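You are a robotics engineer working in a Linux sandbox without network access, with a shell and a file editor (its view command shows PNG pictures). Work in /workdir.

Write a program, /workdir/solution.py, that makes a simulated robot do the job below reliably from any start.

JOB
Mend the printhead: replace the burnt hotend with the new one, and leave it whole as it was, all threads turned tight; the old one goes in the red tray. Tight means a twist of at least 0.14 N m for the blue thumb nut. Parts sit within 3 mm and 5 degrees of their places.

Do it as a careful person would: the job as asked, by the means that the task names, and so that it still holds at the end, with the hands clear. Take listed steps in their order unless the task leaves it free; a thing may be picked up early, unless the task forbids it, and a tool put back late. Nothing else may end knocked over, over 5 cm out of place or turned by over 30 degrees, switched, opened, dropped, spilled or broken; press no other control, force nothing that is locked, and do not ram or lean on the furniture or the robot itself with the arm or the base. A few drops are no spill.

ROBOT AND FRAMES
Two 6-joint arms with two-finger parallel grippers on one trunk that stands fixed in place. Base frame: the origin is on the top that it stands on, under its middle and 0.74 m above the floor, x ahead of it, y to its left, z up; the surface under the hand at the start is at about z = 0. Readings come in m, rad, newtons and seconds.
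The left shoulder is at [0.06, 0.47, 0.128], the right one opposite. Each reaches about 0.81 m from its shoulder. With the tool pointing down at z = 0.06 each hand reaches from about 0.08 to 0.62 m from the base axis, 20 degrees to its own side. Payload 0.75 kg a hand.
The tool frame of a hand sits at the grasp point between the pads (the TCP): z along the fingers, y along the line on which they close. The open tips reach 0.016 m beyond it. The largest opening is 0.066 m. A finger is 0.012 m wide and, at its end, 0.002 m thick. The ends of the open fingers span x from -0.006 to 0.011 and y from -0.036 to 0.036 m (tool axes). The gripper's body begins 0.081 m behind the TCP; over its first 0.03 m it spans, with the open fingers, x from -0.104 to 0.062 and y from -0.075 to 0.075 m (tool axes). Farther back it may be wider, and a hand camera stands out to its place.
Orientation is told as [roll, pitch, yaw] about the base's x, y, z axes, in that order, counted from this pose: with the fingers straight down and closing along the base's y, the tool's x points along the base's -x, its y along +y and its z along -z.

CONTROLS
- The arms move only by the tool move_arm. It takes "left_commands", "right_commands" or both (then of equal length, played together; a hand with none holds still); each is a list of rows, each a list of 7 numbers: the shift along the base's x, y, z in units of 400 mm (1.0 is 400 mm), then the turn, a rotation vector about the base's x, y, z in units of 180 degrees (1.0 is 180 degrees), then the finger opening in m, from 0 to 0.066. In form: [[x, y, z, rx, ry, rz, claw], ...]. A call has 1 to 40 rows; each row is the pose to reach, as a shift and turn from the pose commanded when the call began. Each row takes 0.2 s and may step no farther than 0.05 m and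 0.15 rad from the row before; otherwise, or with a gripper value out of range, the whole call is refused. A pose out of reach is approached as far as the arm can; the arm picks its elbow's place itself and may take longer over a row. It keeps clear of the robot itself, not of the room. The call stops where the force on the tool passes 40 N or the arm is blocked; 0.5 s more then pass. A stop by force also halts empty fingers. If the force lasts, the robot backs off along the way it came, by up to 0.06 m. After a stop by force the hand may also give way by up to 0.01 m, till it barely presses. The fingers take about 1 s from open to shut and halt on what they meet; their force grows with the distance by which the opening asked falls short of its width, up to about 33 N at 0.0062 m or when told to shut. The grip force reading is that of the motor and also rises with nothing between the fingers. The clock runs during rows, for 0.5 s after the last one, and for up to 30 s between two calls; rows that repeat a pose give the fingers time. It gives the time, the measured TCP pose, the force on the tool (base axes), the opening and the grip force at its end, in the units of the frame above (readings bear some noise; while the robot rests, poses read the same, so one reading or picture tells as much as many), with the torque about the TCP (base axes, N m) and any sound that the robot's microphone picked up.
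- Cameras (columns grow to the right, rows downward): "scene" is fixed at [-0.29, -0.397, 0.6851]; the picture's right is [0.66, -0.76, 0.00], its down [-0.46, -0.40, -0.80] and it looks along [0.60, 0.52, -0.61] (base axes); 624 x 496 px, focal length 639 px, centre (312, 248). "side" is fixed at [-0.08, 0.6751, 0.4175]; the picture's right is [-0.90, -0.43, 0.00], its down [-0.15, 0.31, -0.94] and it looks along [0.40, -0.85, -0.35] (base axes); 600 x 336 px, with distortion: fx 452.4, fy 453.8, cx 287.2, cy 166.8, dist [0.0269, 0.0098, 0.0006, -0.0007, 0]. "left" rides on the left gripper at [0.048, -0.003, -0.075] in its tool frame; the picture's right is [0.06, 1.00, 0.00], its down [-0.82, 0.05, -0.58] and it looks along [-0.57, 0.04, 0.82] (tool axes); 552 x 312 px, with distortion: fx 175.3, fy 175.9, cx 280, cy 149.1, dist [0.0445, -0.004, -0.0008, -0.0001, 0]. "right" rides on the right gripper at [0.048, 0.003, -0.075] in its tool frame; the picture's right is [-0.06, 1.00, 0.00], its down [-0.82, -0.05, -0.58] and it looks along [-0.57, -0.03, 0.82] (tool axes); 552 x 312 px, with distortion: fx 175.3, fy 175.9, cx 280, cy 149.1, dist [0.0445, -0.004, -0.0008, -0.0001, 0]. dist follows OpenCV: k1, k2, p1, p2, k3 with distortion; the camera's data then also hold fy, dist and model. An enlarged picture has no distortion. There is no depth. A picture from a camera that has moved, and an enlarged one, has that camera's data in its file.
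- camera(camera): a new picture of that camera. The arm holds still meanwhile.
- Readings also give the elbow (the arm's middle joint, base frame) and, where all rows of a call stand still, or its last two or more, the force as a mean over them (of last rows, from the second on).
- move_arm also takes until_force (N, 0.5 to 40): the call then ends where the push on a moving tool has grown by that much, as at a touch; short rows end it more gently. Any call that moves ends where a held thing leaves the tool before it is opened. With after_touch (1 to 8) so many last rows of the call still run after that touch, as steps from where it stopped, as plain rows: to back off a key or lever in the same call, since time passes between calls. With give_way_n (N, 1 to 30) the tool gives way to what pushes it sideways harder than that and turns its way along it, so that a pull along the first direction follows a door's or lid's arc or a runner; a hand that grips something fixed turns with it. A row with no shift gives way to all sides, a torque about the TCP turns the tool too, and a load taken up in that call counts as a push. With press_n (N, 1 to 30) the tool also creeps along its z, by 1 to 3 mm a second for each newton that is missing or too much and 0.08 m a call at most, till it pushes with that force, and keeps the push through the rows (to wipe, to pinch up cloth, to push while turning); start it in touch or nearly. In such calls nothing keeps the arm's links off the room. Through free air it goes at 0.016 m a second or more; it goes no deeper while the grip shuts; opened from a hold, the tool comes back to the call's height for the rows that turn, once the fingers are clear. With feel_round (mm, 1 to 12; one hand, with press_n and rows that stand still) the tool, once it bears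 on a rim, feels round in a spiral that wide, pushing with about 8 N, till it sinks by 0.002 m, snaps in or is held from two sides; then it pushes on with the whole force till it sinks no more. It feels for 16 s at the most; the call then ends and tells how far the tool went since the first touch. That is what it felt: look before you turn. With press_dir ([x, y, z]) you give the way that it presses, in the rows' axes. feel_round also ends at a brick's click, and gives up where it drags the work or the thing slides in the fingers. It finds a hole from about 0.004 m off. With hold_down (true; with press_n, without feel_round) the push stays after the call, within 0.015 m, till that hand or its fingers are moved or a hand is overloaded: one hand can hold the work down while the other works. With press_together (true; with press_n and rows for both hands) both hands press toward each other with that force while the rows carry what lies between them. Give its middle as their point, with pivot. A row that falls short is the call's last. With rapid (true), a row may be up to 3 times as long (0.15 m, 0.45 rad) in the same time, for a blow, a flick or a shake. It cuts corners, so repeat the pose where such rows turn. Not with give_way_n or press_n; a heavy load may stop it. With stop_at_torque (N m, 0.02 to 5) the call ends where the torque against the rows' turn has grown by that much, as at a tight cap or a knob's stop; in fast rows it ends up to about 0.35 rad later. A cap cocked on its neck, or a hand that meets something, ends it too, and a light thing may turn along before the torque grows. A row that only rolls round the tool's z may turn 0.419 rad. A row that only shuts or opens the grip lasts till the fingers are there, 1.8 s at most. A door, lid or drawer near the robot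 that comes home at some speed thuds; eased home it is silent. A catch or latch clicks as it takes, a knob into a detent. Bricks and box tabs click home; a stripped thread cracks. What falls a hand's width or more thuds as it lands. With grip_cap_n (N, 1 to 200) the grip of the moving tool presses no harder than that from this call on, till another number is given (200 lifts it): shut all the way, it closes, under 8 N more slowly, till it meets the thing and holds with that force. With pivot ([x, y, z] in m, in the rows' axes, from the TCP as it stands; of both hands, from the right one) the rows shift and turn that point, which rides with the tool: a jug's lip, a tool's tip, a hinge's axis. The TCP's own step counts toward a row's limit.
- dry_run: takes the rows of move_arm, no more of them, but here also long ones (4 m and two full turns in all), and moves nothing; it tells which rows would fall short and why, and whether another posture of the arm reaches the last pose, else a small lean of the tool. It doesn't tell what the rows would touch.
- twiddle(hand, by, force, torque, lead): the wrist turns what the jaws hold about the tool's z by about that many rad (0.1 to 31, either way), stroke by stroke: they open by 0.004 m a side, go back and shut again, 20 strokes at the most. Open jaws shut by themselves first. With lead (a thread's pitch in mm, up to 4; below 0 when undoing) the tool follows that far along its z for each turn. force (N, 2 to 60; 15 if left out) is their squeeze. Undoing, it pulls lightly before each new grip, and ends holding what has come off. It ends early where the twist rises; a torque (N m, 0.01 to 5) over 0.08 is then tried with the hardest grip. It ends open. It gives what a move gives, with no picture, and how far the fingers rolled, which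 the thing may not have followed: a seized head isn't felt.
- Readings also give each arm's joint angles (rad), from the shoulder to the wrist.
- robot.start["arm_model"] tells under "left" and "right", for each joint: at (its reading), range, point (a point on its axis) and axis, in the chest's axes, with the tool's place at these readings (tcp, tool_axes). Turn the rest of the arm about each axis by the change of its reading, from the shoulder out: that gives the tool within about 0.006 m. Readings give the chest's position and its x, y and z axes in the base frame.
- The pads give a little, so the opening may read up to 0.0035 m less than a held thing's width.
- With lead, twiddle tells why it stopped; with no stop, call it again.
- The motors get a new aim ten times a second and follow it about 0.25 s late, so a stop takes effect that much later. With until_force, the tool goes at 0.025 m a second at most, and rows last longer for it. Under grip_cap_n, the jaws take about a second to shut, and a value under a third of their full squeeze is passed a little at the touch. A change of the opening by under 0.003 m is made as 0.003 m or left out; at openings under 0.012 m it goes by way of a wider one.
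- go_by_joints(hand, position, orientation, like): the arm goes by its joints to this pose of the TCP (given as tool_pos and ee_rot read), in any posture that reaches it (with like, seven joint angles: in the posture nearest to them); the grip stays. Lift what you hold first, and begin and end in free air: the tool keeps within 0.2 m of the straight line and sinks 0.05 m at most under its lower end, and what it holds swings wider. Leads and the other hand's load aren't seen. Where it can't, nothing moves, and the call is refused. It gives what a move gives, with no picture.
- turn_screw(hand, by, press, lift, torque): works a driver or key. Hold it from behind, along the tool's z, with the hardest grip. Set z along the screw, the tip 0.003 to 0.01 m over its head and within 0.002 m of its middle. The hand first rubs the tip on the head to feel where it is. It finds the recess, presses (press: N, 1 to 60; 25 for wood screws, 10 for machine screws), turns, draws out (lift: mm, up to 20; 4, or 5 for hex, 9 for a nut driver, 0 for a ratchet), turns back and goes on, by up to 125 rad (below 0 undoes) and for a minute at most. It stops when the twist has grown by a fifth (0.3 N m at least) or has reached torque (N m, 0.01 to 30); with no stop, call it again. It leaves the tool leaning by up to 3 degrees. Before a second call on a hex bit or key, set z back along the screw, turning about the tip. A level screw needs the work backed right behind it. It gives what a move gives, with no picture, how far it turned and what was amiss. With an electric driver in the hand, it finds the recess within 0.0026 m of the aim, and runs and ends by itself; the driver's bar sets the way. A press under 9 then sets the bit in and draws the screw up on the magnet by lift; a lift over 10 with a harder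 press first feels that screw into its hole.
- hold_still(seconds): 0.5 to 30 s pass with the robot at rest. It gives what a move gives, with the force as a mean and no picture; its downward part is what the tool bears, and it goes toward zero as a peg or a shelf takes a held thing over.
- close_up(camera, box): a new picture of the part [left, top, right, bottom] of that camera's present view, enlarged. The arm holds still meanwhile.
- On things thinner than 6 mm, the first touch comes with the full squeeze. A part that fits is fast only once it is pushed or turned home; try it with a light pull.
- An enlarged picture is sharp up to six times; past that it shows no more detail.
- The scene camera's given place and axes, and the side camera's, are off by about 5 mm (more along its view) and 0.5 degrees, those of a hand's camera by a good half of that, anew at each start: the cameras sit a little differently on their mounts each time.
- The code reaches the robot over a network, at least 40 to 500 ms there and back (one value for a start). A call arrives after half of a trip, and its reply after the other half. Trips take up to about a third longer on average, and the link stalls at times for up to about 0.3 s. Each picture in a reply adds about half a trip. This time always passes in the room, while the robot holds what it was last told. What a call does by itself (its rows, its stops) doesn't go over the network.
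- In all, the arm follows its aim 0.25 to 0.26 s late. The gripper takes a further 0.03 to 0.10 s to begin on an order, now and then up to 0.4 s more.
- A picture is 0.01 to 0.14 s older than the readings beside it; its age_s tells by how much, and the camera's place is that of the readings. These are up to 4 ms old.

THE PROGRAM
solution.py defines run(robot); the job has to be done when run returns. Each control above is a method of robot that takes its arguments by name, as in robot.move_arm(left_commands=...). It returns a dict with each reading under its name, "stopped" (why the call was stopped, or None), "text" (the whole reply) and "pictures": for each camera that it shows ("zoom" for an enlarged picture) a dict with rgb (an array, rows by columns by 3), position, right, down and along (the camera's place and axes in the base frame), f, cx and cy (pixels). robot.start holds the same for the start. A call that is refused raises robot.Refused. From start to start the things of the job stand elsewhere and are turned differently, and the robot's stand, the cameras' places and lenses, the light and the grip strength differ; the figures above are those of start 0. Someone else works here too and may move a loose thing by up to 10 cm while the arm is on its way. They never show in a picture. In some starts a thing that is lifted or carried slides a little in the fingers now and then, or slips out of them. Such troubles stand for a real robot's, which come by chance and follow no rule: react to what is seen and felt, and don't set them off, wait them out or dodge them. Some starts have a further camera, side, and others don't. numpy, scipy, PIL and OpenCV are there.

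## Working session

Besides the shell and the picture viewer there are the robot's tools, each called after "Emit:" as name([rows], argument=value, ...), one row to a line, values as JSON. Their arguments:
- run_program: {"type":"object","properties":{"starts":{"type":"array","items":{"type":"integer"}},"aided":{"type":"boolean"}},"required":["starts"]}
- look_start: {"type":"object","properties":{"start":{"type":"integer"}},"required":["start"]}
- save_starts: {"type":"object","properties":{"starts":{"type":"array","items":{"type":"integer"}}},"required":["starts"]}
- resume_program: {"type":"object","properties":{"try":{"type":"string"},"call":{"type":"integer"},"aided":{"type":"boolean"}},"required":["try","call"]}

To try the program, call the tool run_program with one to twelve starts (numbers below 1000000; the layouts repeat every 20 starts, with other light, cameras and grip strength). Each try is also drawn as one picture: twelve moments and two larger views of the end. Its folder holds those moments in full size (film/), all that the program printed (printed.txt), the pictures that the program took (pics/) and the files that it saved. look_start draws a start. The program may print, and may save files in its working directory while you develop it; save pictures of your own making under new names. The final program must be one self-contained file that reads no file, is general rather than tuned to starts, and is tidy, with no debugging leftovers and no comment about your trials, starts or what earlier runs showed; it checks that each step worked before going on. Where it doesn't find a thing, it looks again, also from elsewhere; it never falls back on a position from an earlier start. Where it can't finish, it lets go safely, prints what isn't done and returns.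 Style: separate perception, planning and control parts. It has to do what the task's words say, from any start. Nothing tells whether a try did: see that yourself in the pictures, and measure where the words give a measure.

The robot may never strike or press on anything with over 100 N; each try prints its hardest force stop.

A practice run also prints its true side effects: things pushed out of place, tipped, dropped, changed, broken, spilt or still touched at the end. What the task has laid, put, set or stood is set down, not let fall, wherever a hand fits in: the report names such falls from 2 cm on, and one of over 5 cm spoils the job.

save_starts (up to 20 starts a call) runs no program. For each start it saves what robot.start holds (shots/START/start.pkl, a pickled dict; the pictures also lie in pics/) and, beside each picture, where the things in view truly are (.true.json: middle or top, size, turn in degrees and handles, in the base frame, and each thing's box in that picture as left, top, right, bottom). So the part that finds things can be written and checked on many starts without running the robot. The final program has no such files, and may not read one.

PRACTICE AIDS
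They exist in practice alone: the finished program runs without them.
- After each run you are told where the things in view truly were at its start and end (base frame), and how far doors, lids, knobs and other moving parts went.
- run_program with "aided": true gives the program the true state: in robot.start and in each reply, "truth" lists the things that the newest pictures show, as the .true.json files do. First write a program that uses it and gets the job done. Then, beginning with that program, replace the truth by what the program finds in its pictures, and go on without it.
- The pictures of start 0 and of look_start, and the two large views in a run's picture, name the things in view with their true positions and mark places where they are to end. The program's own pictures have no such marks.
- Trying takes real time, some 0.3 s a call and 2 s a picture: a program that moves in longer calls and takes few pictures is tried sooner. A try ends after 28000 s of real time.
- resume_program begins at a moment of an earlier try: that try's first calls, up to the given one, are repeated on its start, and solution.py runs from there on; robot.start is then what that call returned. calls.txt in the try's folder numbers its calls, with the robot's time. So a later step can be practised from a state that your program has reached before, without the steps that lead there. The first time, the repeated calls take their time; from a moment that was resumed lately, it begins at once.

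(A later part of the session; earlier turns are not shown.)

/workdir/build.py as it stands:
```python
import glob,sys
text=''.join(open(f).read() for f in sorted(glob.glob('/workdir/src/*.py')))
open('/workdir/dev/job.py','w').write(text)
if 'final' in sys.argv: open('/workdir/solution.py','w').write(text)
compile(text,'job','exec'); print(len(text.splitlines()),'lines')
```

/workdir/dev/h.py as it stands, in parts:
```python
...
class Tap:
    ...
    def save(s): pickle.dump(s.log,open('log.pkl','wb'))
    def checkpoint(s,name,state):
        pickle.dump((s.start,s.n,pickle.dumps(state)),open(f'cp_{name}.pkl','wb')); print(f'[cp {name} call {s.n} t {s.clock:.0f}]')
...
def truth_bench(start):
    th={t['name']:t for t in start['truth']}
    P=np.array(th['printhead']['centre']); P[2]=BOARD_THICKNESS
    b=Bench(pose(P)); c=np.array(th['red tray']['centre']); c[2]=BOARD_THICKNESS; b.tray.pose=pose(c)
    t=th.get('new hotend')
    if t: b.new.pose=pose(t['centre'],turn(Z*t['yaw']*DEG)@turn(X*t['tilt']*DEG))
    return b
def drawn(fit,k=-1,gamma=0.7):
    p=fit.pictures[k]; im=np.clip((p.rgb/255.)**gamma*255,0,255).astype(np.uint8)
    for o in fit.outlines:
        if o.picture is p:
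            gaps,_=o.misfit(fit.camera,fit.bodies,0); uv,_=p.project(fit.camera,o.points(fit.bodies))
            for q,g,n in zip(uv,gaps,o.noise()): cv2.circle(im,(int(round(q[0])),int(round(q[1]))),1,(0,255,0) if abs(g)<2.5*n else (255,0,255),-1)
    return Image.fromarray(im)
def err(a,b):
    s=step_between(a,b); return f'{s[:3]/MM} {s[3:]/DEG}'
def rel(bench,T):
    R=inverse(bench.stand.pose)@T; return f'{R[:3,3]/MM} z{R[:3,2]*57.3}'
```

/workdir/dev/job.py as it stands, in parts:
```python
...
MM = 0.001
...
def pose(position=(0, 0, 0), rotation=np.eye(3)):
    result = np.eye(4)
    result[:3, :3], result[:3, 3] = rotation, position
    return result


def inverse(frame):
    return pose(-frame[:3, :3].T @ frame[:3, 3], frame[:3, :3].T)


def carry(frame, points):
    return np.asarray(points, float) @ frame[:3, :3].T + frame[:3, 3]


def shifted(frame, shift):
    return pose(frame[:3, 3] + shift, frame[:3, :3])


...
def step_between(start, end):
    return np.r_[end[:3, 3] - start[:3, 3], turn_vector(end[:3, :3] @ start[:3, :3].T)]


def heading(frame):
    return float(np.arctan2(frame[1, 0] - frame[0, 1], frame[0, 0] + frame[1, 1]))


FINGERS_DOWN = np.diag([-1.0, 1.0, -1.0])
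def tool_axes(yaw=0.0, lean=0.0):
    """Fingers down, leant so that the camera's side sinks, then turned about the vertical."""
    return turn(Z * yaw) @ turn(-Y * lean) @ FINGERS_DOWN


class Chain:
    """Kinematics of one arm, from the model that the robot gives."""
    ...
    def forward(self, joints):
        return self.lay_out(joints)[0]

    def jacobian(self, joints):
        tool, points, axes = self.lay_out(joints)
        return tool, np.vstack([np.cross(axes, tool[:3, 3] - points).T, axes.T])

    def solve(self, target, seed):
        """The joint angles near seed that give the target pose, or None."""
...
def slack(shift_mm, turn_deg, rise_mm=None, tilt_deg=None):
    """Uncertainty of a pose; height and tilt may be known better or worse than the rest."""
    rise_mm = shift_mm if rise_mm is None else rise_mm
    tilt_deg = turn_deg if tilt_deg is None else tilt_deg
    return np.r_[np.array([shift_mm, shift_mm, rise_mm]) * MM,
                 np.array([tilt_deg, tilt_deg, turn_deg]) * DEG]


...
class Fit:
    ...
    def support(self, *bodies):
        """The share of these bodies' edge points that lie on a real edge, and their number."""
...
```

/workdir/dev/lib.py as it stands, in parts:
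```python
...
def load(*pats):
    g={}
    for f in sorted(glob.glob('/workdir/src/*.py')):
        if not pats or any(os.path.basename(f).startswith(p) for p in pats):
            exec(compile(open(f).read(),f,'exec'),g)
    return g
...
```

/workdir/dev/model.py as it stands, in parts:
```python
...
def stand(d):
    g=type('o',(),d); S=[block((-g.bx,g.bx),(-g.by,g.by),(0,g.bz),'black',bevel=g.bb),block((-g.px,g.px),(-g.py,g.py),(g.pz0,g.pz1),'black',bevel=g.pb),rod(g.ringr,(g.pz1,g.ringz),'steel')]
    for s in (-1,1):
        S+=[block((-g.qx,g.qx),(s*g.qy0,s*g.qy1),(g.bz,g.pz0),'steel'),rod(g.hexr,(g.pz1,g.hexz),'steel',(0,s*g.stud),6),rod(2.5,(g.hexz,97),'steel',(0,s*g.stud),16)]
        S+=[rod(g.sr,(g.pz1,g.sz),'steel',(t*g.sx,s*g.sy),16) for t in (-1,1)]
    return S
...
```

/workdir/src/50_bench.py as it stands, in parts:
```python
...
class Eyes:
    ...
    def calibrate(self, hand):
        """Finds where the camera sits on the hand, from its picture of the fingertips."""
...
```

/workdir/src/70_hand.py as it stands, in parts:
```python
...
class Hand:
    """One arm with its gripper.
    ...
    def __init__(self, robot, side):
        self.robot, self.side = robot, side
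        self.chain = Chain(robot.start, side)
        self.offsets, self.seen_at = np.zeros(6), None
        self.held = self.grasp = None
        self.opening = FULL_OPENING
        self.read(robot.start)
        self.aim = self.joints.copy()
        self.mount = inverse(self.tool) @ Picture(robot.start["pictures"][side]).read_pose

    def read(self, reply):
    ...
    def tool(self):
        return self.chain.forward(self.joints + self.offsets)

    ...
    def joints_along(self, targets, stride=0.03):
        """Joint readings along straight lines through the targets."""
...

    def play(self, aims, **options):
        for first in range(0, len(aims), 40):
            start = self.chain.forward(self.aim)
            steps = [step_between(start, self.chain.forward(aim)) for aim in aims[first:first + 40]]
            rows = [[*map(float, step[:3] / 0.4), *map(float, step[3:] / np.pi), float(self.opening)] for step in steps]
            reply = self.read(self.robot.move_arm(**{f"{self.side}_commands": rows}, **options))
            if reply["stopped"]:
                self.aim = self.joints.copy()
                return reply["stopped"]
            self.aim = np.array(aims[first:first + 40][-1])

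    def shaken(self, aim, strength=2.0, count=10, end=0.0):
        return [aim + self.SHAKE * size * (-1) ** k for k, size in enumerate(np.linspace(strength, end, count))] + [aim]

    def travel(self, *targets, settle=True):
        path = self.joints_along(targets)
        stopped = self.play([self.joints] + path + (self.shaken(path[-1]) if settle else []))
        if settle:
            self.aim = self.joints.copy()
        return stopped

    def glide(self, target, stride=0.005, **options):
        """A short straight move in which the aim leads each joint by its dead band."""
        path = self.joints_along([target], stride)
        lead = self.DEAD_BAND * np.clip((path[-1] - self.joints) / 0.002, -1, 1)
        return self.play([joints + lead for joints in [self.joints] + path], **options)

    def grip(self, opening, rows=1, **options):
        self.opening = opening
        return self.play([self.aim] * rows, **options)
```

```bash
cd /workdir/runs/009_start0; head -24 printed.txt
```

```text
gbj [ 0.8 -1.4 -8.5] [-0.97  0.69  0.12] [-4.34 19.95  5.44  0.37 -4.57 -6.57]
dith [-1.9 -1.9 -7.5] [-1.2   0.63  0.12] [ 2.96 14.6   8.61 -2.69  0.36  1.73]
gbj [-3.6 -1.9 -8.3] [-1.09  0.63  0.12] [ 4.97  4.51 21.1  -1.65 -3.72  2.96]
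dith [  0.   -1.  -11.1] [-1.38  0.8   0.12] [-0.31 19.52  7.88 -2.15  0.3  -2.35]
far | nut in tool [24.15 93.21 60.16] sup 0.74 nut [  0.09 -38.18  96.54] z[-0.   -0.02 57.3 ] stand [284.84  20.1   11.95]
hover | nut in tool [ 0.78  2.14 38.13] sup 0.79 nut [ -0.02 -38.08  96.56] z[-0.02  0.   57.3 ] stand [284.78  20.22  11.9 ]
hover | nut in tool [-0.9  -1.85 39.91] sup 0.78 nut [ -0.08 -38.08  96.59] z[-0.03  0.01 57.3 ] stand [284.84  20.28  11.86]
read err [ 0.26 -2.57 -0.28] [-0.32  0.26 -0.16] [-2.6 -2.   0.8]
down | nut in tool [ 0.8   2.92 11.05] sup 0.75 nut [  0.01 -37.96  96.63] z[-0.05  0.01 57.3 ] stand [284.8   20.25  11.79]
[cp down call 23 t 29]
  roll 2.95 None [ 14.33   8.35 -29.36 -23.98  52.26   1.6 ] [-3.6 -8.1 -2.5] [0.07 0.04 0.07] w 30.0 31.7 None
  roll 0 stopped in row 6 (right hand): the held thing left the tool; the commanded pose is now the measured one [0. 0. 0. 0. 0. 0.] [ 0.  -1.5 -0.7] [0.03 0.12 0.02] w 0.0 35.4 None
  roll -2.95 None [  8.18  12.92 -29.82 -12.2   49.57  16.01] [-1.8 -3.3 -1. ] [ 0.01 -0.04 -0.02] w 0.0 38.1 None
turned | nut in tool [-10.59 -30.21  10.43] sup 0.76 nut [  0.42 -37.77  96.62] z[-0.06  0.01 57.3 ] stand [284.56  20.05  11.8 ]
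  roll 2.95 None [ -4.3    1.5   -9.3  -26.61  33.98  -3.84] [ -0.9 -11.5   0.5] [0.01 0.06 0.15] w 29.4 44.5 None
  roll 0 None [ 2.03  5.9  -4.46 11.6  18.73  1.63] [-1.5 -1.9 -0.4] [ 0.07 -0.08 -0.03] w 0.0 48.6 None
  roll -2.95 None [  8.1   16.77 -29.11 -13.68  39.39  20.52] [2.4 4.6 1.7] [-0.02  0.08 -0.06] w 0.0 50.9 None
turned | nut in tool [-10.85 -27.6    8.71] sup 0.38 nut [  0.78 -37.2   96.6 ] z[-0.05  0.02 57.3 ] stand [284.37  19.5   11.82]
  roll 2.95 None [ -5.44   1.87  -5.7  -25.05  32.36  -4.32] [-0.5 -9.3  2.9] [0.   0.16 0.1 ] w 29.4 57.4 None
  roll 0 None [ 0.08  5.04 -8.62 13.56 29.81  2.87] [-4.1 -6.5 -1.8] [ 0.06 -0.06 -0.01] w 0.0 61.4 None
  roll -2.95 None [  8.11  16.79 -26.93 -11.21  38.6   18.02] [1.1 2.4 0.5] [-0.02  0.04 -0.07] w 0.0 63.8 None
turned | nut in tool [-11.24 -28.08   9.05] sup 0.40 nut [  2.37 -37.26  96.56] z[-0.01  0.01 57.3 ] stand [283.28  19.59  11.87]
  roll 2.95 None [-14.04   6.84  -6.06 -26.41  29.4   -5.76] [ 0.5 -6.5 -0.2] [-0.05 -0.04  0.11] w 29.7 70.2 None
  roll 0 None [ 1.61  7.72 -6.81 11.34 27.46  6.72] [-3.8 -8.  -2.7] [ 0.08 -0.06 -0.03] w 0.0 74.4 None
```

```bash
cd /workdir; python3 - <<'EOF'
import re
s=open('src/70_hand.py').read()
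a=s.index('    def play(')
s=s[:a]+'''    def play(self, aims, **options):
        """Runs through the aims; tells why the arm stopped early, if it did."""
        for first in range(0, len(aims), 40):
            start = self.chain.forward(self.aim)
            steps = [step_between(start, self.chain.forward(aim)) for aim in aims[first:first + 40]]
            rows = [[*map(float, step[:3] / 0.4), *map(float, step[3:] / np.pi), float(self.opening)] for step in steps]
            reply = self.read(self.robot.move_arm(**{f"{self.side}_commands": rows}, **options))
            if reply["stopped"]:
                self.aim = self.joints.copy()
                return reply["stopped"]
            self.aim = np.array(aims[first:first + 40][-1])

    def jump(self, target):
        """Goes through free air by the joints, which also makes the aim known exactly."""
        aim = self.chain.solve(target, self.joints + self.offsets) - self.offsets - self.sag
        command = self.chain.forward(aim)
        angles = Rotation.from_matrix(command[:3, :3] @ FINGERS_DOWN).as_euler("xyz")
        self.read(self.robot.go_by_joints(hand=self.side, position=command[:3, 3].tolist(), orientation=angles.tolist(),
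                                          like=np.insert(aim, 2, 0).tolist()))
        self.aim = aim

    def shaken(self, aim, strength=2.0, count=10, end=0.2):
        return [aim + self.SHAKE * size * (-1) ** k for k, size in enumerate(np.linspace(strength, end, count))] + [aim]

    def travel(self, *targets, settle=True):
        aims = [joints - self.sag for joints in [self.joints] + self.joints_along(targets)]
        stopped = self.play(aims + (self.shaken(aims[-1]) if settle else []))
        if settle and not stopped:
            self.sag = self.joints - self.aim
        return stopped

    def glide(self, target, stride=0.005, **options):
        """A short straight move in which the aim leads each joint by its dead band."""
        path = self.joints_along([target], stride)
        lead = self.DEAD_BAND * np.clip((path[-1] - self.joints) / 0.002, -1, 1)
        return self.play([joints - self.sag + lead for joints in [self.joints] + path], **options)

    def roll(self, angle, stride=0.4, **options):
        """Turns the last joint alone, to this angle."""
        count = int(abs(angle - self.aim[5]) / stride) + 1
        return self.play([np.r_[self.aim[:5], a] for a in np.linspace(self.aim[5], angle, count + 1)[1:]], **options)

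    def grip(self, opening, rows=1, **options):
        self.opening = opening
        return self.play([self.aim] * rows, **options)
'''
s=s.replace("self.offsets, self.seen_at = np.zeros(6), None","self.offsets, self.sag, self.seen_at = np.zeros(6), np.array([0, 0.015, 0.008, 0, 0, 0]), None")
open('src/70_hand.py','w').write(s)
EOF
python3 build.py
cat > solution.py <<'EOF'
import sys; sys.path.insert(0,'/workdir/dev')
from h import *
def run(robot):
    robot=Tap(robot)
    try: main(robot)
    finally: robot.save(); print('.'*2500)
def main(robot):
    b=truth_bench(robot.start); E=Eyes(robot); L,R=Hand(robot,'left'),Hand(robot,'right'); P=b.stand.position
    L.jump(pose([0.22,0.40,0.25],tool_axes()))
    H=R; s=-1; nut=b.nuts[0]; n=[0]
    def look(tag,spots=None):
        spots=spots or [(P+[0,0,0.06],0.06),(nut.position,0.02)]
        f=E.look(H,b,spots); n[0]+=1; drawn(f).save(f'm{n[0]:02d}_{tag}.png')
        print(tag,'| nut in tool',carry(inverse(H.tool),nut.position)/MM,'tilt',H.tool[:2,2]*57.3,'sup %.2f'%f.support(*b.bodies)[0],'nut',rel(b,nut.pose),'stand',(b.stand.position-P)/MM)
    H.jump(pose(P+[0.03,s*0.12,0.17],tool_axes()))
    H.grip(0.045); E.calibrate(H)
    look('far',[(P+[0,0,0.06],0.06)])
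    H.travel(pose(nut.position+Z*0.04,tool_axes()),settle=False); H.roll(2.95)
    yaw=heading(H.tool@pose(rotation=FINGERS_DOWN))
    def over(h): return pose(nut.position+Z*h,tool_axes(yaw))@pose([-0.0015,0,0])
    H.grip(0.030); nut.slack=slack(1,1,2,1)
    for k in range(3):
        T=over(0.03); H.travel(T); look('hover'); print('   sag',H.sag*1e3)
    T=over(0.0115); H.glide(T); print('read err',err(T,H.tool),H.force); look('down')
    robot.checkpoint('down',(b,L,R))
    def roll(to,**k):
        st=H.roll(to,**k)
        print('  roll',to,st,(H.joints-H.aim-H.sag)*1e3,H.force,H.torque,'w %.1f'%(H.width/MM),H.reply['clock'],H.reply.get('sound'))
    for k in range(8):
        H.grip(0.0,grip_cap_n=20)
        if k<2:
            for a in (2.0,1,0,-1,-2): roll(a); look(' mid')
        roll(-2.95); look('end')
        if H.width<0.015: break
        H.grip(0.030); roll(2.95); look('back')
        H.aim=H.chain.solve(shifted(H.chain.forward(H.aim),Z*0.001),H.aim) if False else H.aim
    robot.checkpoint('off',(b,L,R))
EOF
```

```text
767 lines
```

Emit:
run_program(starts=[0], aided=true)

```text
start 0: the program ran to its end; ended at 134 s after 131 calls; force stops 0; side effects: head nut1 is still touched; picture: runs/010_start0/film.png
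truly, at the start (base frame, m): new hotend middle [0.201, 0.133, 0.023], turned 171.0 degrees; orange fan cover middle [0.285, 0.02, 0.087], turned -90.0 degrees; blue thumb nut middle [0.285, 0.058, 0.108], turned -90.0 degrees; blue thumb nut middle [0.285, -0.018, 0.108], turned -90.0 degrees; burnt hotend middle [0.285, 0.02, 0.074], turned -90.0 degrees; head scrap top [0.27, -0.185, 0.016], turned -90.0 degrees; red tray middle [0.27, -0.185, 0.024], turned -90.0 degrees; printhead middle [0.285, 0.02, 0.06], turned -90.0 degrees; printhead kit board middle [0.3, 0.02, 0.019], turned -90.0 degrees; leaflet middle [0.583, -0.059, 0.133], turned -101.0 degrees; blue cloth middle [0.314, 0.465, 0.023], its own corners [[0.237, 0.489, 0.001], [0.244, 0.376, 0.007], [0.391, 0.499, 0.001], [0.298, 0.526, 0.018]], 21% lying open
truly, at the end (base frame, m): new hotend middle [0.204, 0.132, 0.023], turned 171.0 degrees; orange fan cover middle [0.285, 0.02, 0.088], turned -90.0 degrees; blue thumb nut middle [0.286, 0.057, 0.108], turned -90.0 degrees; blue thumb nut middle [0.286, -0.019, 0.113], turned -105.0 degrees; burnt hotend middle [0.286, 0.019, 0.074], turned -90.0 degrees; head scrap top [0.27, -0.185, 0.016], turned -90.0 degrees; printhead middle [0.286, 0.019, 0.06], turned -90.0 degrees; printhead kit board middle [0.3, 0.02, 0.019], turned -90.0 degrees; red tray middle [0.27, -0.185, 0.024], turned -90.0 degrees; blue cloth middle [0.314, 0.465, 0.023], its own corners [[0.237, 0.489, 0.001], [0.244, 0.376, 0.007], [0.391, 0.499, 0.001], [0.298, 0.526, 0.018]], 21% lying open; leaflet middle [0.583, -0.059, 0.133], turned -101.0 degrees
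................................................................................................................................................................................................................................................................................................................................................................................................................................................................................................................................................................................................................................................................................................................................................................................................................................................................................................................................................................................................................................................................................................................................................................................................................................................................................................................................................................................................................................................................................................................................................................................................................................................................................................................................................................................................................................................................................................................................................................................................................................................................................................................................................................................................................................................................................................................................................................................................................................................................................................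...................................................................................................
```

```bash
cd /workdir/runs/010_start0; cut -c1-200 printed.txt | head -70
```

```text
far | nut in tool [25.67 90.31 73.84] tilt [-2.95 -0.35] sup 0.75 nut [  0.11 -38.18  96.55] z[-0.   -0.02 57.3 ] stand [-0.17  0.1  -0.05]
hover | nut in tool [ 3.2   0.46 28.49] tilt [-0.33 -0.52] sup 0.85 nut [  0.04 -38.21  96.21] z[ 0.14  0.04 57.3 ] stand [ 0.03  0.15 -0.15]
   sag [-0.09 17.93 11.44  0.09  2.39  1.31]
hover | nut in tool [ 1.99 -0.54 27.6 ] tilt [-0.02 -0.42] sup 0.85 nut [  0.08 -38.12  96.35] z[ 0.23  0.12 57.3 ] stand [ 0.06  0.17 -0.21]
   sag [-0.75 24.84  7.62 -0.94  5.34 -0.51]
hover | nut in tool [ 0.52  1.77 28.03] tilt [-0.04  0.1 ] sup 0.84 nut [  0.06 -38.08  96.44] z[ 0.36  0.18 57.3 ] stand [ 0.09  0.16 -0.27]
   sag [ 2.72 26.43 11.68 -0.43 -0.88  4.19]
read err [ 2.81 -2.09  1.21] [ 0.22 -0.04 -0.08] [1.2 3.3 1.6]
down | nut in tool [ 2.91 -3.49 12.38] tilt [0.1  0.22] sup 0.81 nut [ -0.1  -38.    96.53] z[ 0.38  0.29 57.3 ] stand [ 0.04  0.15 -0.32]
[cp down call 26 t 27]
  roll 2.0 None [  1.8  -16.01  -4.11   4.1   -3.86   3.87] [-1.6 -2.2 -1.2] [-0.01 -0.1  -0.12] w 19.6 30.6 None
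 mid | nut in tool [ 2.92 -0.07 12.  ] tilt [0.21 0.47] sup 0.78 nut [  0.16 -38.01  96.6 ] z[ 0.37  0.3  57.3 ] stand [-0.02  0.16 -0.32]
  roll 1 None [  2.09 -13.26  -8.08   4.62 -11.12   9.5 ] [-2.   0.2  0.5] [ 0.19 -0.1  -0.09] w 19.6 33.3 None
 mid | nut in tool [ 2.72 -0.11 12.35] tilt [0.56 0.99] sup 0.76 nut [  0.33 -37.99  96.37] z[ 0.31  0.3  57.3 ] stand [ 0.07  0.12 -0.36]
  roll 0 None [  5.85 -13.77  -8.78   6.54 -13.88   9.04] [1.3 6.2 2.8] [ 0.06  0.12 -0.09] w 19.6 36.2 None
 mid | nut in tool [ 2.7  -0.03 12.12] tilt [0.51 1.32] sup 0.77 nut [  0.06 -37.9   96.86] z[ 0.18  0.25 57.3 ] stand [ 0.09  0.06 -0.39]
  roll -1 None [  9.   -13.64  -8.65   8.31  -7.15   8.06] [1.3 7.2 5.3] [ 0.06 -0.04 -0.1 ] w 19.6 38.9 None
 mid | nut in tool [ 2.72  0.   11.85] tilt [0.1 1.1] sup 0.77 nut [ -0.04 -38.09  97.11] z[ 0.22  0.19 57.3 ] stand [ 0.14  0.05 -0.41]
  roll -2 None [  9.6  -14.87  -7.59   6.88   3.04   5.76] [0.1 5.1 6.8] [-0.06  0.1  -0.13] w 19.6 41.8 None
 mid | nut in tool [ 2.36 -0.05 12.03] tilt [-0.2   0.38] sup 0.72 nut [ -0.29 -38.02  97.02] z[ 0.23  0.18 57.3 ] stand [ 0.21 -0.13 -0.44]
  roll -2.95 None [  7.42 -12.99 -10.22   3.59  11.02   7.97] [-2.2 -1.7  2.9] [ 0.04  0.02 -0.08] w 19.3 44.5 None
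end | nut in tool [ 2.45 -0.22 11.88] tilt [-0.07 -0.15] sup 0.79 nut [ -0.21 -38.05  97.3 ] z[ 0.27  0.25 57.3 ] stand [ 0.2  -0.2  -0.43]
  roll 2.95 None [ -0.1  -13.09  -2.64  -0.21   6.01 -10.57] [-3.5 -8.7 -1.4] [0.1  0.01 0.1 ] w 30.5 50.8 None
back | nut in tool [ 3.9  -3.47  9.59] tilt [ 0.01 -0.47] sup 0.82 nut [ -0.04 -37.94  97.48] z[ 0.31  0.4  57.3 ] stand [ 0.19 -0.33 -0.46]
  roll 2.0 None [  1.62 -12.65  -3.88   2.62  -1.27   2.83] [-1.  -1.7  0.5] [-0.06  0.03 -0.1 ] w 19.6 55.0 None
 mid | nut in tool [ 2.76 -0.07  9.92] tilt [0.23 0.03] sup 0.80 nut [  0.32 -38.16  97.25] z[ 0.31  0.42 57.3 ] stand [ 0.19 -0.28 -0.46]
  roll 1 None [  1.97 -11.03  -7.54   2.69 -10.63   5.83] [ 0.7  4.8 -0.2] [-0.03  0.06 -0.1 ] w 19.6 57.7 None
 mid | nut in tool [ 2.77 -0.06  9.91] tilt [0.58 0.82] sup 0.76 nut [  0.33 -37.94  97.36] z[ 0.27  0.41 57.3 ] stand [ 0.28 -0.21 -0.48]
  roll 0 None [  5.06 -12.23  -5.43   7.48 -16.75  10.17] [ 1.2  6.9 -0.2] [-0.01  0.07 -0.08] w 19.6 60.5 None
 mid | nut in tool [ 2.73 -0.09  9.71] tilt [0.41 1.33] sup 0.76 nut [  0.13 -37.95  97.88] z[ 0.15  0.36 57.3 ] stand [ 0.14 -0.13 -0.49]
  roll -1 None [  9.67 -11.37  -8.15   7.24  -8.03   6.88] [0.2 3.9 0.5] [ 0.17 -0.14 -0.03] w 19.6 63.2 None
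 mid | nut in tool [ 2.65 -0.02  9.71] tilt [0.09 0.97] sup 0.77 nut [ -0.06 -37.99  97.92] z[ 0.18  0.27 57.3 ] stand [ 0.1  -0.09 -0.48]
  roll -2 None [  9.84 -11.31  -8.68   6.98   5.1    8.11] [-1.2  1.2  1.2] [ 0.1   0.08 -0.06] w 19.6 65.9 None
 mid | nut in tool [ 2.64 -0.05  9.5 ] tilt [-0.31  0.24] sup 0.73 nut [ -0.09 -38.05  98.14] z[ 0.24  0.28 57.3 ] stand [ 0.13 -0.25 -0.53]
  roll -2.95 None [  6.73 -13.9   -4.01   4.06   6.45   0.37] [0.4 4.7 4.8] [-0.13  0.08 -0.1 ] w 19.6 68.8 None
end | nut in tool [ 2.76 -0.19  9.34] tilt [-0.17 -0.21] sup 0.79 nut [ -0.13 -37.86  98.56] z[ 0.28  0.39 57.3 ] stand [ 0.14 -0.41 -0.51]
  roll 2.95 None [ -0.57 -13.29  -4.59   1.82   4.25 -16.26] [-1.2 -2.5  0.6] [-0.11  0.01  0.08] w 29.7 75.1 None
back | nut in tool [ 2.73 -3.33  9.01] tilt [ 0.09 -0.16] sup 0.81 nut [ -0.02 -37.79  98.59] z[ 0.3   0.56 57.3 ] stand [ 0.12 -0.47 -0.52]
  roll -2.95 None [  8.09 -13.1   -6.72   2.22  10.97   7.89] [-0.3  2.1  8.3] [-0.16  0.07 -0.08] w 19.3 81.7 None
end | nut in tool [ 2.89 -0.09  8.95] tilt [-0.16 -0.32] sup 0.78 nut [ -0.09 -37.93  99.34] z[ 0.35  0.71 57.29] stand [ 0.14 -0.43 -0.51]
  roll 2.95 None [ -0.97 -10.31  -7.53   1.13   2.94 -18.5 ] [0.9 2.1 0.9] [-0.04  0.07  0.07] w 30.5 87.9 None
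back | nut in tool [ 2.21 -3.95  7.86] tilt [ 0.19 -0.16] sup 0.81 nut [ -0.03 -37.88  99.35] z[ 0.36  0.87 57.29] stand [ 0.11 -0.49 -0.53]
  roll -2.95 None [  6.78 -11.22  -7.82   3.59   6.83   7.48] [-2.6 -3.9  0.5] [ 0.08 -0.06 -0.08] w 19.6 94.3 None
end | nut in tool [ 1.68 -0.14  7.46] tilt [-0.02 -0.11] sup 0.80 nut [ -0.2  -38.04 100.15] z[ 0.38  0.95 57.29] stand [ 0.17 -0.45 -0.52]
  roll 2.95 None [ -0.4  -11.58  -3.37   1.47  -1.06 -21.82] [0.6 1.9 0.8] [-0.11 -0.02  0.04] w 29.7 100.5 None
back | nut in tool [ 3.   -3.3   6.25] tilt [ 0.11 -0.38] sup 0.79 nut [ -0.08 -37.92 100.15] z[ 0.43  1.13 57.29] stand [ 0.04 -0.55 -0.56]
  roll -2.95 None [  6.45 -10.38  -7.58   3.76   6.76   8.13] [-1.5 -0.6  4.5] [ 0.05 -0.04 -0.08] w 19.6 106.9 None
end | nut in tool [ 1.67 -0.16  6.15] tilt [-0.11 -0.16] sup 0.79 nut [ -0.19 -38.04 100.95] z[ 0.5   1.23 57.28] stand [ 0.12 -0.55 -0.54]
  roll 2.95 None [ -0.64  -9.64  -6.26  -1.1    0.79 -12.75] [1.1 1.9 0.5] [-0.02  0.03  0.06] w 29.7 113.1 None
back | nut in tool [ 2.19 -4.15  5.11] tilt [ 0.33 -0.22] sup 0.80 nut [ -0.05 -37.9  101.12] z[ 0.54  1.42 57.28] stand [ 0.13 -0.57 -0.56]
  roll -2.95 None [  6.61 -10.55  -5.59   3.54   3.96   8.42] [-1.   0.4  2.4] [ 0.11 -0.02 -0.09] w 19.6 119.5 None
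end | nut in tool [ 1.67 -0.1   4.87] tilt [-0.05 -0.15] sup 0.80 nut [ -0.14 -38.05 101.94] z[ 0.6   1.55 57.28] stand [ 0.16 -0.55 -0.56]
  roll 2.95 None [ 64.17 -11.71  -2.49  24.3   -3.   -19.85] [-7.7  5.6  1.9] [-0.11 -0.03  0.1 ] w 29.4 125.7 None
back | nut in tool [-8.11 33.91  2.93] tilt [-0.44  0.29] sup 0.80 nut [ -0.42 -37.61 101.84] z[ 0.59  1.54 57.28] stand [-0.08 -0.99 -0.46]
  roll -2.95 None [ 36.49 -15.99  -3.07  19.8    5.63   6.58] [-7.1  0.5  2.2] [-0.09  0.07 -0.05] w 0.0 132.5 None
end | nut in tool [ 5.11 18.02  6.52] tilt [-0.86  0.41] sup 0.78 nut [  0.01 -37.75 101.75] z[ 0.61  1.55 57.28] stand [ 0.23 -0.8  -0.51]
[cp off call 131 t 132]
........................................................................................................................................................................................................
```

```bash
cd /workdir
cat > solution.py <<'EOF'
import sys; sys.path.insert(0,'/workdir/dev')
from h import *
def run(robot):
    robot=Tap(robot); out=[]
    try: main(robot,out)
    finally: pickle.dump(out,open('out.pkl','wb'))
def main(robot,out):
    rng=np.random.default_rng(1)
    seed=int(abs(robot.start['left_tool_pos'][0])*1e4)%2
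    L,R=Hand(robot,'left'),Hand(robot,'right'); H=R
    L.jump(pose([0.22,0.40,0.25],tool_axes()))
    S=H.SHAKE; B=H.DEAD_BAND
    def alt(sizes,rep=1,S=S): return [S*s*(-1)**k for k,s in enumerate(sizes) for _ in range(rep)]+[0*S]
    pats={'A':alt(np.linspace(2,.2,10)),'B':alt(np.linspace(3.2,.4,15)),'C':alt(np.linspace(2,.4,9),2),'E':alt(np.linspace(2.4,.8,20)),
          'F':alt(np.linspace(2.4,.8,20),1,B),'D':[-2.5*S]*2+[-1.5*S,-0.5*S,0.5*S,S,S],'G':[-2.5*S]*2+[-1.5*S,-0.5*S,0.5*S,S,S,S,0*S]}
    H.jump(pose([0.28,-0.02,0.19],tool_axes())); q0=H.aim.copy()
    for rep in range(6):
        for name,pat in pats.items():
            far=q0+rng.uniform(-1,1,6)*0.03; q=q0+rng.uniform(-1,1,6)*0.005
            H.play([far,far,q]+[q+p for p in pat]); a=H.joints-q
            if rep==0: H.read(robot.hold_still(seconds=4)); out.append((name+'creep',H.joints-q-a))
            out.append((name,a))
    H.play([q0-3*S]*3)
    for k in list(np.arange(-2.5,3.1,0.5))+list(np.arange(2.5,-3.1,-0.5)):
        H.play([q0+k*S]); out.append(('hyst',np.r_[k,(H.joints-q0)*np.sign(S)]))
EOF
```

```text
(no output)
```

Emit:
run_program(starts=[0,21], aided=true)

```text
start 0: the program ran to its end; ended at 242 s after 76 calls; force stops 0; side effects: none; picture: runs/011_start0/film.png
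truly, at the start (base frame, m): new hotend middle [0.201, 0.133, 0.023], turned 171.0 degrees; orange fan cover middle [0.285, 0.02, 0.087], turned -90.0 degrees; blue thumb nut middle [0.285, 0.058, 0.108], turned -90.0 degrees; blue thumb nut middle [0.285, -0.018, 0.108], turned -90.0 degrees; burnt hotend middle [0.285, 0.02, 0.074], turned -90.0 degrees; head scrap top [0.27, -0.185, 0.016], turned -90.0 degrees; red tray middle [0.27, -0.185, 0.024], turned -90.0 degrees; printhead middle [0.285, 0.02, 0.06], turned -90.0 degrees; printhead kit board middle [0.3, 0.02, 0.019], turned -90.0 degrees; leaflet middle [0.583, -0.059, 0.133], turned -101.0 degrees; blue cloth middle [0.314, 0.465, 0.023], its own corners [[0.237, 0.489, 0.001], [0.244, 0.376, 0.007], [0.391, 0.499, 0.001], [0.298, 0.526, 0.018]], 21% lying open
truly, at the end (base frame, m): new hotend middle [0.201, 0.133, 0.023], turned 171.0 degrees; orange fan cover middle [0.285, 0.02, 0.087], turned -90.0 degrees; blue thumb nut middle [0.285, 0.058, 0.108], turned -90.0 degrees; blue thumb nut middle [0.285, -0.018, 0.108], turned -90.0 degrees; burnt hotend middle [0.285, 0.02, 0.074], turned -90.0 degrees; head scrap top [0.27, -0.185, 0.016], turned -90.0 degrees; printhead middle [0.285, 0.02, 0.06], turned -90.0 degrees; printhead kit board middle [0.3, 0.02, 0.019], turned -90.0 degrees; red tray middle [0.27, -0.185, 0.024], turned -90.0 degrees; blue cloth middle [0.314, 0.465, 0.023], its own corners [[0.237, 0.489, 0.001], [0.244, 0.376, 0.007], [0.391, 0.499, 0.001], [0.298, 0.526, 0.018]], 21% lying open; leaflet middle [0.583, -0.059, 0.133], turned -101.0 degrees

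start 21: the program ran to its end; ended at 229 s after 76 calls; force stops 0; side effects: none; picture: runs/011_start21/film.png
truly, at the start (base frame, m): new hotend middle [0.272, -0.044, 0.023], turned 119.0 degrees; orange fan cover middle [0.285, 0.07, 0.087], turned -90.0 degrees; blue thumb nut middle [0.285, 0.108, 0.108], turned -90.0 degrees; blue thumb nut middle [0.285, 0.032, 0.108], turned -90.0 degrees; burnt hotend middle [0.285, 0.07, 0.074], turned -90.0 degrees; head scrap top [0.27, -0.135, 0.016], turned -90.0 degrees; red tray middle [0.27, -0.135, 0.024], turned -90.0 degrees; printhead middle [0.285, 0.07, 0.06], turned -90.0 degrees; printhead kit board middle [0.3, 0.07, 0.019], turned -90.0 degrees; leaflet middle [0.596, -0.014, 0.133], turned -87.0 degrees; blue cloth middle [0.314, 0.515, 0.023], its own corners [[0.237, 0.539, 0.001], [0.244, 0.426, 0.007], [0.391, 0.549, 0.001], [0.298, 0.576, 0.018]], 21% lying open
truly, at the end (base frame, m): new hotend middle [0.272, -0.044, 0.023], turned 119.0 degrees; orange fan cover middle [0.285, 0.07, 0.087], turned -90.0 degrees; blue thumb nut middle [0.285, 0.108, 0.108], turned -90.0 degrees; blue thumb nut middle [0.285, 0.032, 0.108], turned -90.0 degrees; burnt hotend middle [0.285, 0.07, 0.074], turned -90.0 degrees; head scrap top [0.27, -0.135, 0.016], turned -90.0 degrees; printhead middle [0.285, 0.07, 0.06], turned -90.0 degrees; red tray middle [0.27, -0.135, 0.024], turned -90.0 degrees; printhead kit board middle [0.3, 0.07, 0.019], turned -90.0 degrees; blue cloth middle [0.314, 0.515, 0.023], its own corners [[0.237, 0.539, 0.001], [0.244, 0.426, 0.007], [0.391, 0.549, 0.001], [0.298, 0.576, 0.018]], 21% lying open; leaflet middle [0.596, -0.014, 0.133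], turned -87.0 degrees
```

```bash
cd /workdir; cat > dev/an2.py <<'EOF'
import pickle,sys,glob,numpy as np
np.set_printoptions(precision=1,suppress=True,linewidth=170)
for d in sorted(glob.glob(f'/workdir/runs/{sys.argv[1]}_*')):
    o=pickle.load(open(d+'/out.pkl','rb')); print(d)
    for n in dict.fromkeys(k for k,_ in o):
        a=np.array([v for k,v in o if k==n])*1e3
        if n=='hyst': print(a.T.round(0)[1:].astype(int))
        elif 'creep' not in n: print(n,'mean',a.mean(0),'sd',a.std(0,ddof=1),'creep',[v*1e3 for k,v in o if k==n+'creep'][0])
EOF
python3 dev/an2.py 011
```

```text
/workdir/runs/011_start0
A mean [ 0.9 22.2  8.3 -2.6  0.4  0.9] sd [1.1 6.4 2.7 0.6 2.4 1.7] creep [-0.3 -3.6  4.1  0.8 -4.5 -1.2]
B mean [ 0.3 20.6 10.9 -0.2 -0.5  1.7] sd [1.3 4.8 5.  1.4 4.1 2. ] creep [-0.3 -1.2 -1.7 -0.5 -0.7 -0.4]
C mean [ 1.8 17.7 11.7 -0.9  0.3  0.4] sd [1.7 4.6 8.1 1.8 3.4 2.5] creep [ 0.4  0.3 -2.1 -1.4  0.1  0.3]
E mean [-0.3 20.3 10.6 -1.  -0.7  0.5] sd [0.9 2.5 6.2 0.8 3.5 1.7] creep [ 0.5 -0.6  0.6 -1.8 -0.9  0.4]
F mean [ 0.4 22.  12.8 -1.2 -3.6  0.8] sd [1.4 4.  5.5 2.1 4.  1.4] creep [-1.1  1.6 -5.  -3.2  3.  -0.4]
D mean [ 2.3 17.6  9.6  0.4  2.4  3.6] sd [1.8 3.1 5.8 1.4 5.  1.8] creep [ 0.3  0.3 -0.8  0.9 -1.3  0.4]
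G mean [ 3.8 17.6  7.5 -0.5  4.2  4. ] sd [1.3 2.6 3.7 2.1 2.9 3.4] creep [-0.3 -2.3  3.2 -0.9 -3.5 -0.3]
[[-15 -14 -14 -12  -7  -2  -2   1   5   7  13  18  18  18  14   9   6   5   0  -3  -6  -8 -13 -18]
 [ -2  -6  -5  -3  -3   5  11  16  19  24  27  37  38  39  39  38  39  37  32  22  20  13   9   7]
 [-39 -42 -40 -34 -34 -25 -18 -13 -11  -6  -7   2   7  10   3   0   3  -3  -9 -17 -18 -21 -24 -24]
 [-12  -9  -9  -4  -5  -4   2   2   4   5   4   3   5   4   4   5   4   0   0   1   0  -8  -7  -8]
 [-16 -12 -11  -8  -9  -6  -3   1   1   5   2   5  11  14  -1   0   4   0  -2  -9  -7  -6  -8  -4]
 [-12 -12 -12  -8  -4   0   0   3   5   7  12  16  16  16  13   7   4   3   0  -3  -6  -6 -12 -17]]
/workdir/runs/011_start21
A mean [ 0.9 22.1 14.2  0.5 -4.1 -0.4] sd [0.8 5.4 7.  1.5 4.6 2.2] creep [-0.2 -0.6 -0.6 -0.   1.2 -0.2]
B mean [-0.2 20.9 12.6 -0.5 -1.3  0.3] sd [0.8 3.6 4.3 0.9 1.4 2.1] creep [ 0.   0.3 -2.9 -0.9 -0.1 -0.1]
C mean [ 0.6 18.7 12.4  0.2 -1.8  0.2] sd [1.2 2.4 3.9 0.8 3.3 1.4] creep [-0.4 -1.1  2.3 -0.  -1.1  1.6]
E mean [ 0.1 21.3 13.  -0.5 -0.7 -0.9] sd [1.4 2.4 2.4 1.6 2.7 1.4] creep [ 0.   0.1 -0.8 -0.   0.7 -0. ]
F mean [ 0.5 19.9 10.2 -1.  -1.8 -1.7] sd [0.7 3.7 6.3 0.5 3.8 1.8] creep [ 0.5  0.5 -1.6 -1.8  2.4  0.3]
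D mean [ 1.2 18.4  8.   1.2  4.7  2.8] sd [1.4 3.4 5.  2.1 3.7 1.7] creep [ 0.3 -0.8  0.6  0.9 -1.6  0.4]
G mean [ 1.8 16.6 11.   0.7  2.6  1.4] sd [1.2 4.1 5.  0.6 3.4 1.2] creep [-0.9  2.4 -5.7 -0.   3.3 -0.9]
[[-19 -18 -17 -14 -10  -9  -2   1   5   6  12  17  17  17  15  14   9   4   4  -3  -4  -8 -12 -14]
 [ -4  -3  -3  -2  -2   1   7  21  27  29  35  40  40  41  40  41  40  37  32  28  13  11  11  -2]
 [-39 -35 -34 -30 -32 -31 -25 -10  -4  -1   4   6   7  11   4   6   5   0  -4  -9 -25 -28 -26 -33]
 [ -6  -9  -5  -5  -4   1   0   0   1   6   7   7   6   7   7   5   7   7  -3  -2  -4  -4  -4  -7]
 [-20  -8  -6  -5  -9 -11  -6   0   3   2   6   8  11  17   2   6   7   5   1  -1 -11  -7  -1 -14]
 [-22 -21 -18 -14 -10  -6   0   3   7   9  14  19  19  20  18  15  10   5   2  -3  -5  -8 -13 -17]]
```

```bash
cd /workdir; cat > dev/an3.py <<'EOF'
from h import *
st=pickle.load(open('/workdir/shots/0/start.pkl','rb')); K=Chain(st,'right')
log=pickle.load(open('/workdir/runs/010_start0/log.pkl','rb'))
D=[];Q=[]
for n,name,k,r in log:
    if 'right_tool_pos' in r:
        T=pose(r['right_tool_pos'],Rotation.from_euler('xyz',r['right_ee_rot']).as_matrix()@FINGERS_DOWN); q=np.array(r['right_joint angles'])[Chain.MOVING]
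        D.append(step_between(K.forward(q),T)); Q.append(K.solve(T,q)-q)
D=np.array(D)*1e3; Q=np.array(Q)*1e3
print(D[5:].mean(0),D[5:].std(0),'\n',Q[5:].mean(0),Q[5:].std(0)); print(D[8:20])
print([r['left_joint angles'] for n,name,k,r in log if 'left_tool_pos' in r][5:12]); print([r['left_tool_pos']+r['left_ee_rot'] for n,name,k,r in log if 'left_tool_pos' in r][5:12])
for d in ('011_start0','011_start21'):
    o=pickle.load(open(f'/workdir/runs/{d}/out.pkl','rb')); q=K.solve(pose([0.28,-0.02,0.2],tool_axes()),K.rest); J=K.jacobian(q)[1]
    for n in 'ABCEFDG':
        a=np.array([v for k,v in o if k==n])@J.T*1e3; print(n,a.std(0,ddof=1),[J@v*1e3 for k,v in o if k==n+'creep'][0])
EOF
cd dev; python3 an3.py
```

```text
[-0.39  0.09  0.04 -0.02 -0.    0.06] [0.31 0.23 0.32 1.15 0.74 0.97] 
 [ 0.79 -0.33  0.41 -0.05 -0.03  0.74] [0.56 0.9  1.26 0.77 1.25 0.86]
[[-0.22  0.19 -0.04  0.14  0.09 -2.21]
 [-0.55 -0.11  0.15 -1.45  0.37 -0.19]
 [-0.72  0.63  0.6   3.39 -0.88  0.99]
 [-0.54  0.4   0.02  0.09  0.56 -0.05]
 [-0.49  0.17 -0.16 -0.98 -0.52 -0.2 ]
 [ 0.03 -0.25 -0.29 -1.06 -0.59 -0.95]
 [ 0.49  0.07  0.22  1.03 -0.78 -0.9 ]
 [ 0.18 -0.09  0.52  0.87 -1.14 -0.96]
 [-0.7   0.55 -0.67 -1.76  0.84  0.5 ]
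 [-0.13 -0.18  0.04 -0.56  0.84 -0.19]
 [-0.68 -0.39  0.02 -1.65 -0.1   0.65]
 [-0.14  0.13  0.35 -0.27 -0.96  0.87]]
[[0.414, -0.614, 0.0, 2.037, 0.002, 1.71, 0.41], [0.414, -0.614, 0.0, 2.039, 0.002, 1.71, 0.41], [0.414, -0.614, 0.0, 2.039, 0.002, 1.71, 0.408], [0.412, -0.614, 0.0, 2.04, 0.002, 1.71, 0.408], [0.412, -0.614, 0.0, 2.04, 0.002, 1.71, 0.408], [0.412, -0.616, 0.0, 2.04, 0.002, 1.71, 0.408], [0.412, -0.616, 0.0, 2.04, 0.002, 1.709, 0.408]]
[[0.2194, 0.3997, 0.2518, -0.003, -0.007, -0.004], [0.2193, 0.3998, 0.2517, -0.003, -0.007, -0.004], [0.2192, 0.4, 0.2515, -0.003, -0.007, -0.004], [0.2191, 0.4001, 0.2514, -0.003, -0.007, -0.004], [0.2191, 0.4001, 0.2513, -0.003, -0.007, -0.004], [0.2191, 0.4002, 0.2513, -0.003, -0.007, -0.004], [0.219, 0.4002, 0.2513, -0.003, -0.007, -0.004]]
A [0.59 0.66 2.82 5.27 2.88 1.89] [ 0.    0.    0.61  4.   -1.03  1.01]
B [0.5  0.66 2.3  5.73 2.23 1.86] [ 0.38  0.16  1.1   2.99 -2.02 -0.04]
C [1.   0.87 1.77 1.84 2.84 1.41] [ 0.19  0.28  0.5   1.   -1.99 -0.06]
E [0.51 0.96 1.75 4.67 2.87 2.12] [ 0.1   0.    0.1  -0.   -1.99 -0.09]
F [1.09 0.26 2.9  4.58 3.01 1.13] [ 1.18 -0.25  0.7  -1.   -2.98 -1.16]
D [0.83 0.48 0.85 2.35 1.9  1.61] [-0.1   0.49  0.1   2.   -0.01  0.03]
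G [0.61 0.87 0.51 3.24 1.   3.55] [ 0.3  -0.09  0.21  2.   -2.   -0.07]
A [0.42 0.58 2.05 3.73 3.24 1.65] [-0.01 -0.22  0.5  -0.   -0.    0.  ]
B [0.87 0.72 1.52 3.13 1.51 1.72] [ 0.38  0.37  0.7   2.   -2.   -0.05]
C [0.57 0.43 1.37 4.47 1.6  1.92] [ 0.11 -0.29 -0.1   0.01 -0.   -1.99]
E [0.61 0.62 1.39 4.51 3.91 1.61] [-0.   -0.01  0.2  -0.   -0.    0.  ]
F [0.55 0.65 0.96 2.08 1.12 1.64] [-0.01 -0.21  0.2  -1.99 -1.   -0.07]
D [0.64 0.44 0.57 2.7  2.23 1.3 ] [-0.2   0.3   0.2   2.   -0.01  0.04]
G [0.69 0.81 1.09 1.16 0.88 1.27] [ 0.58  0.16  0.49 -0.   -0.01  0.01]
```

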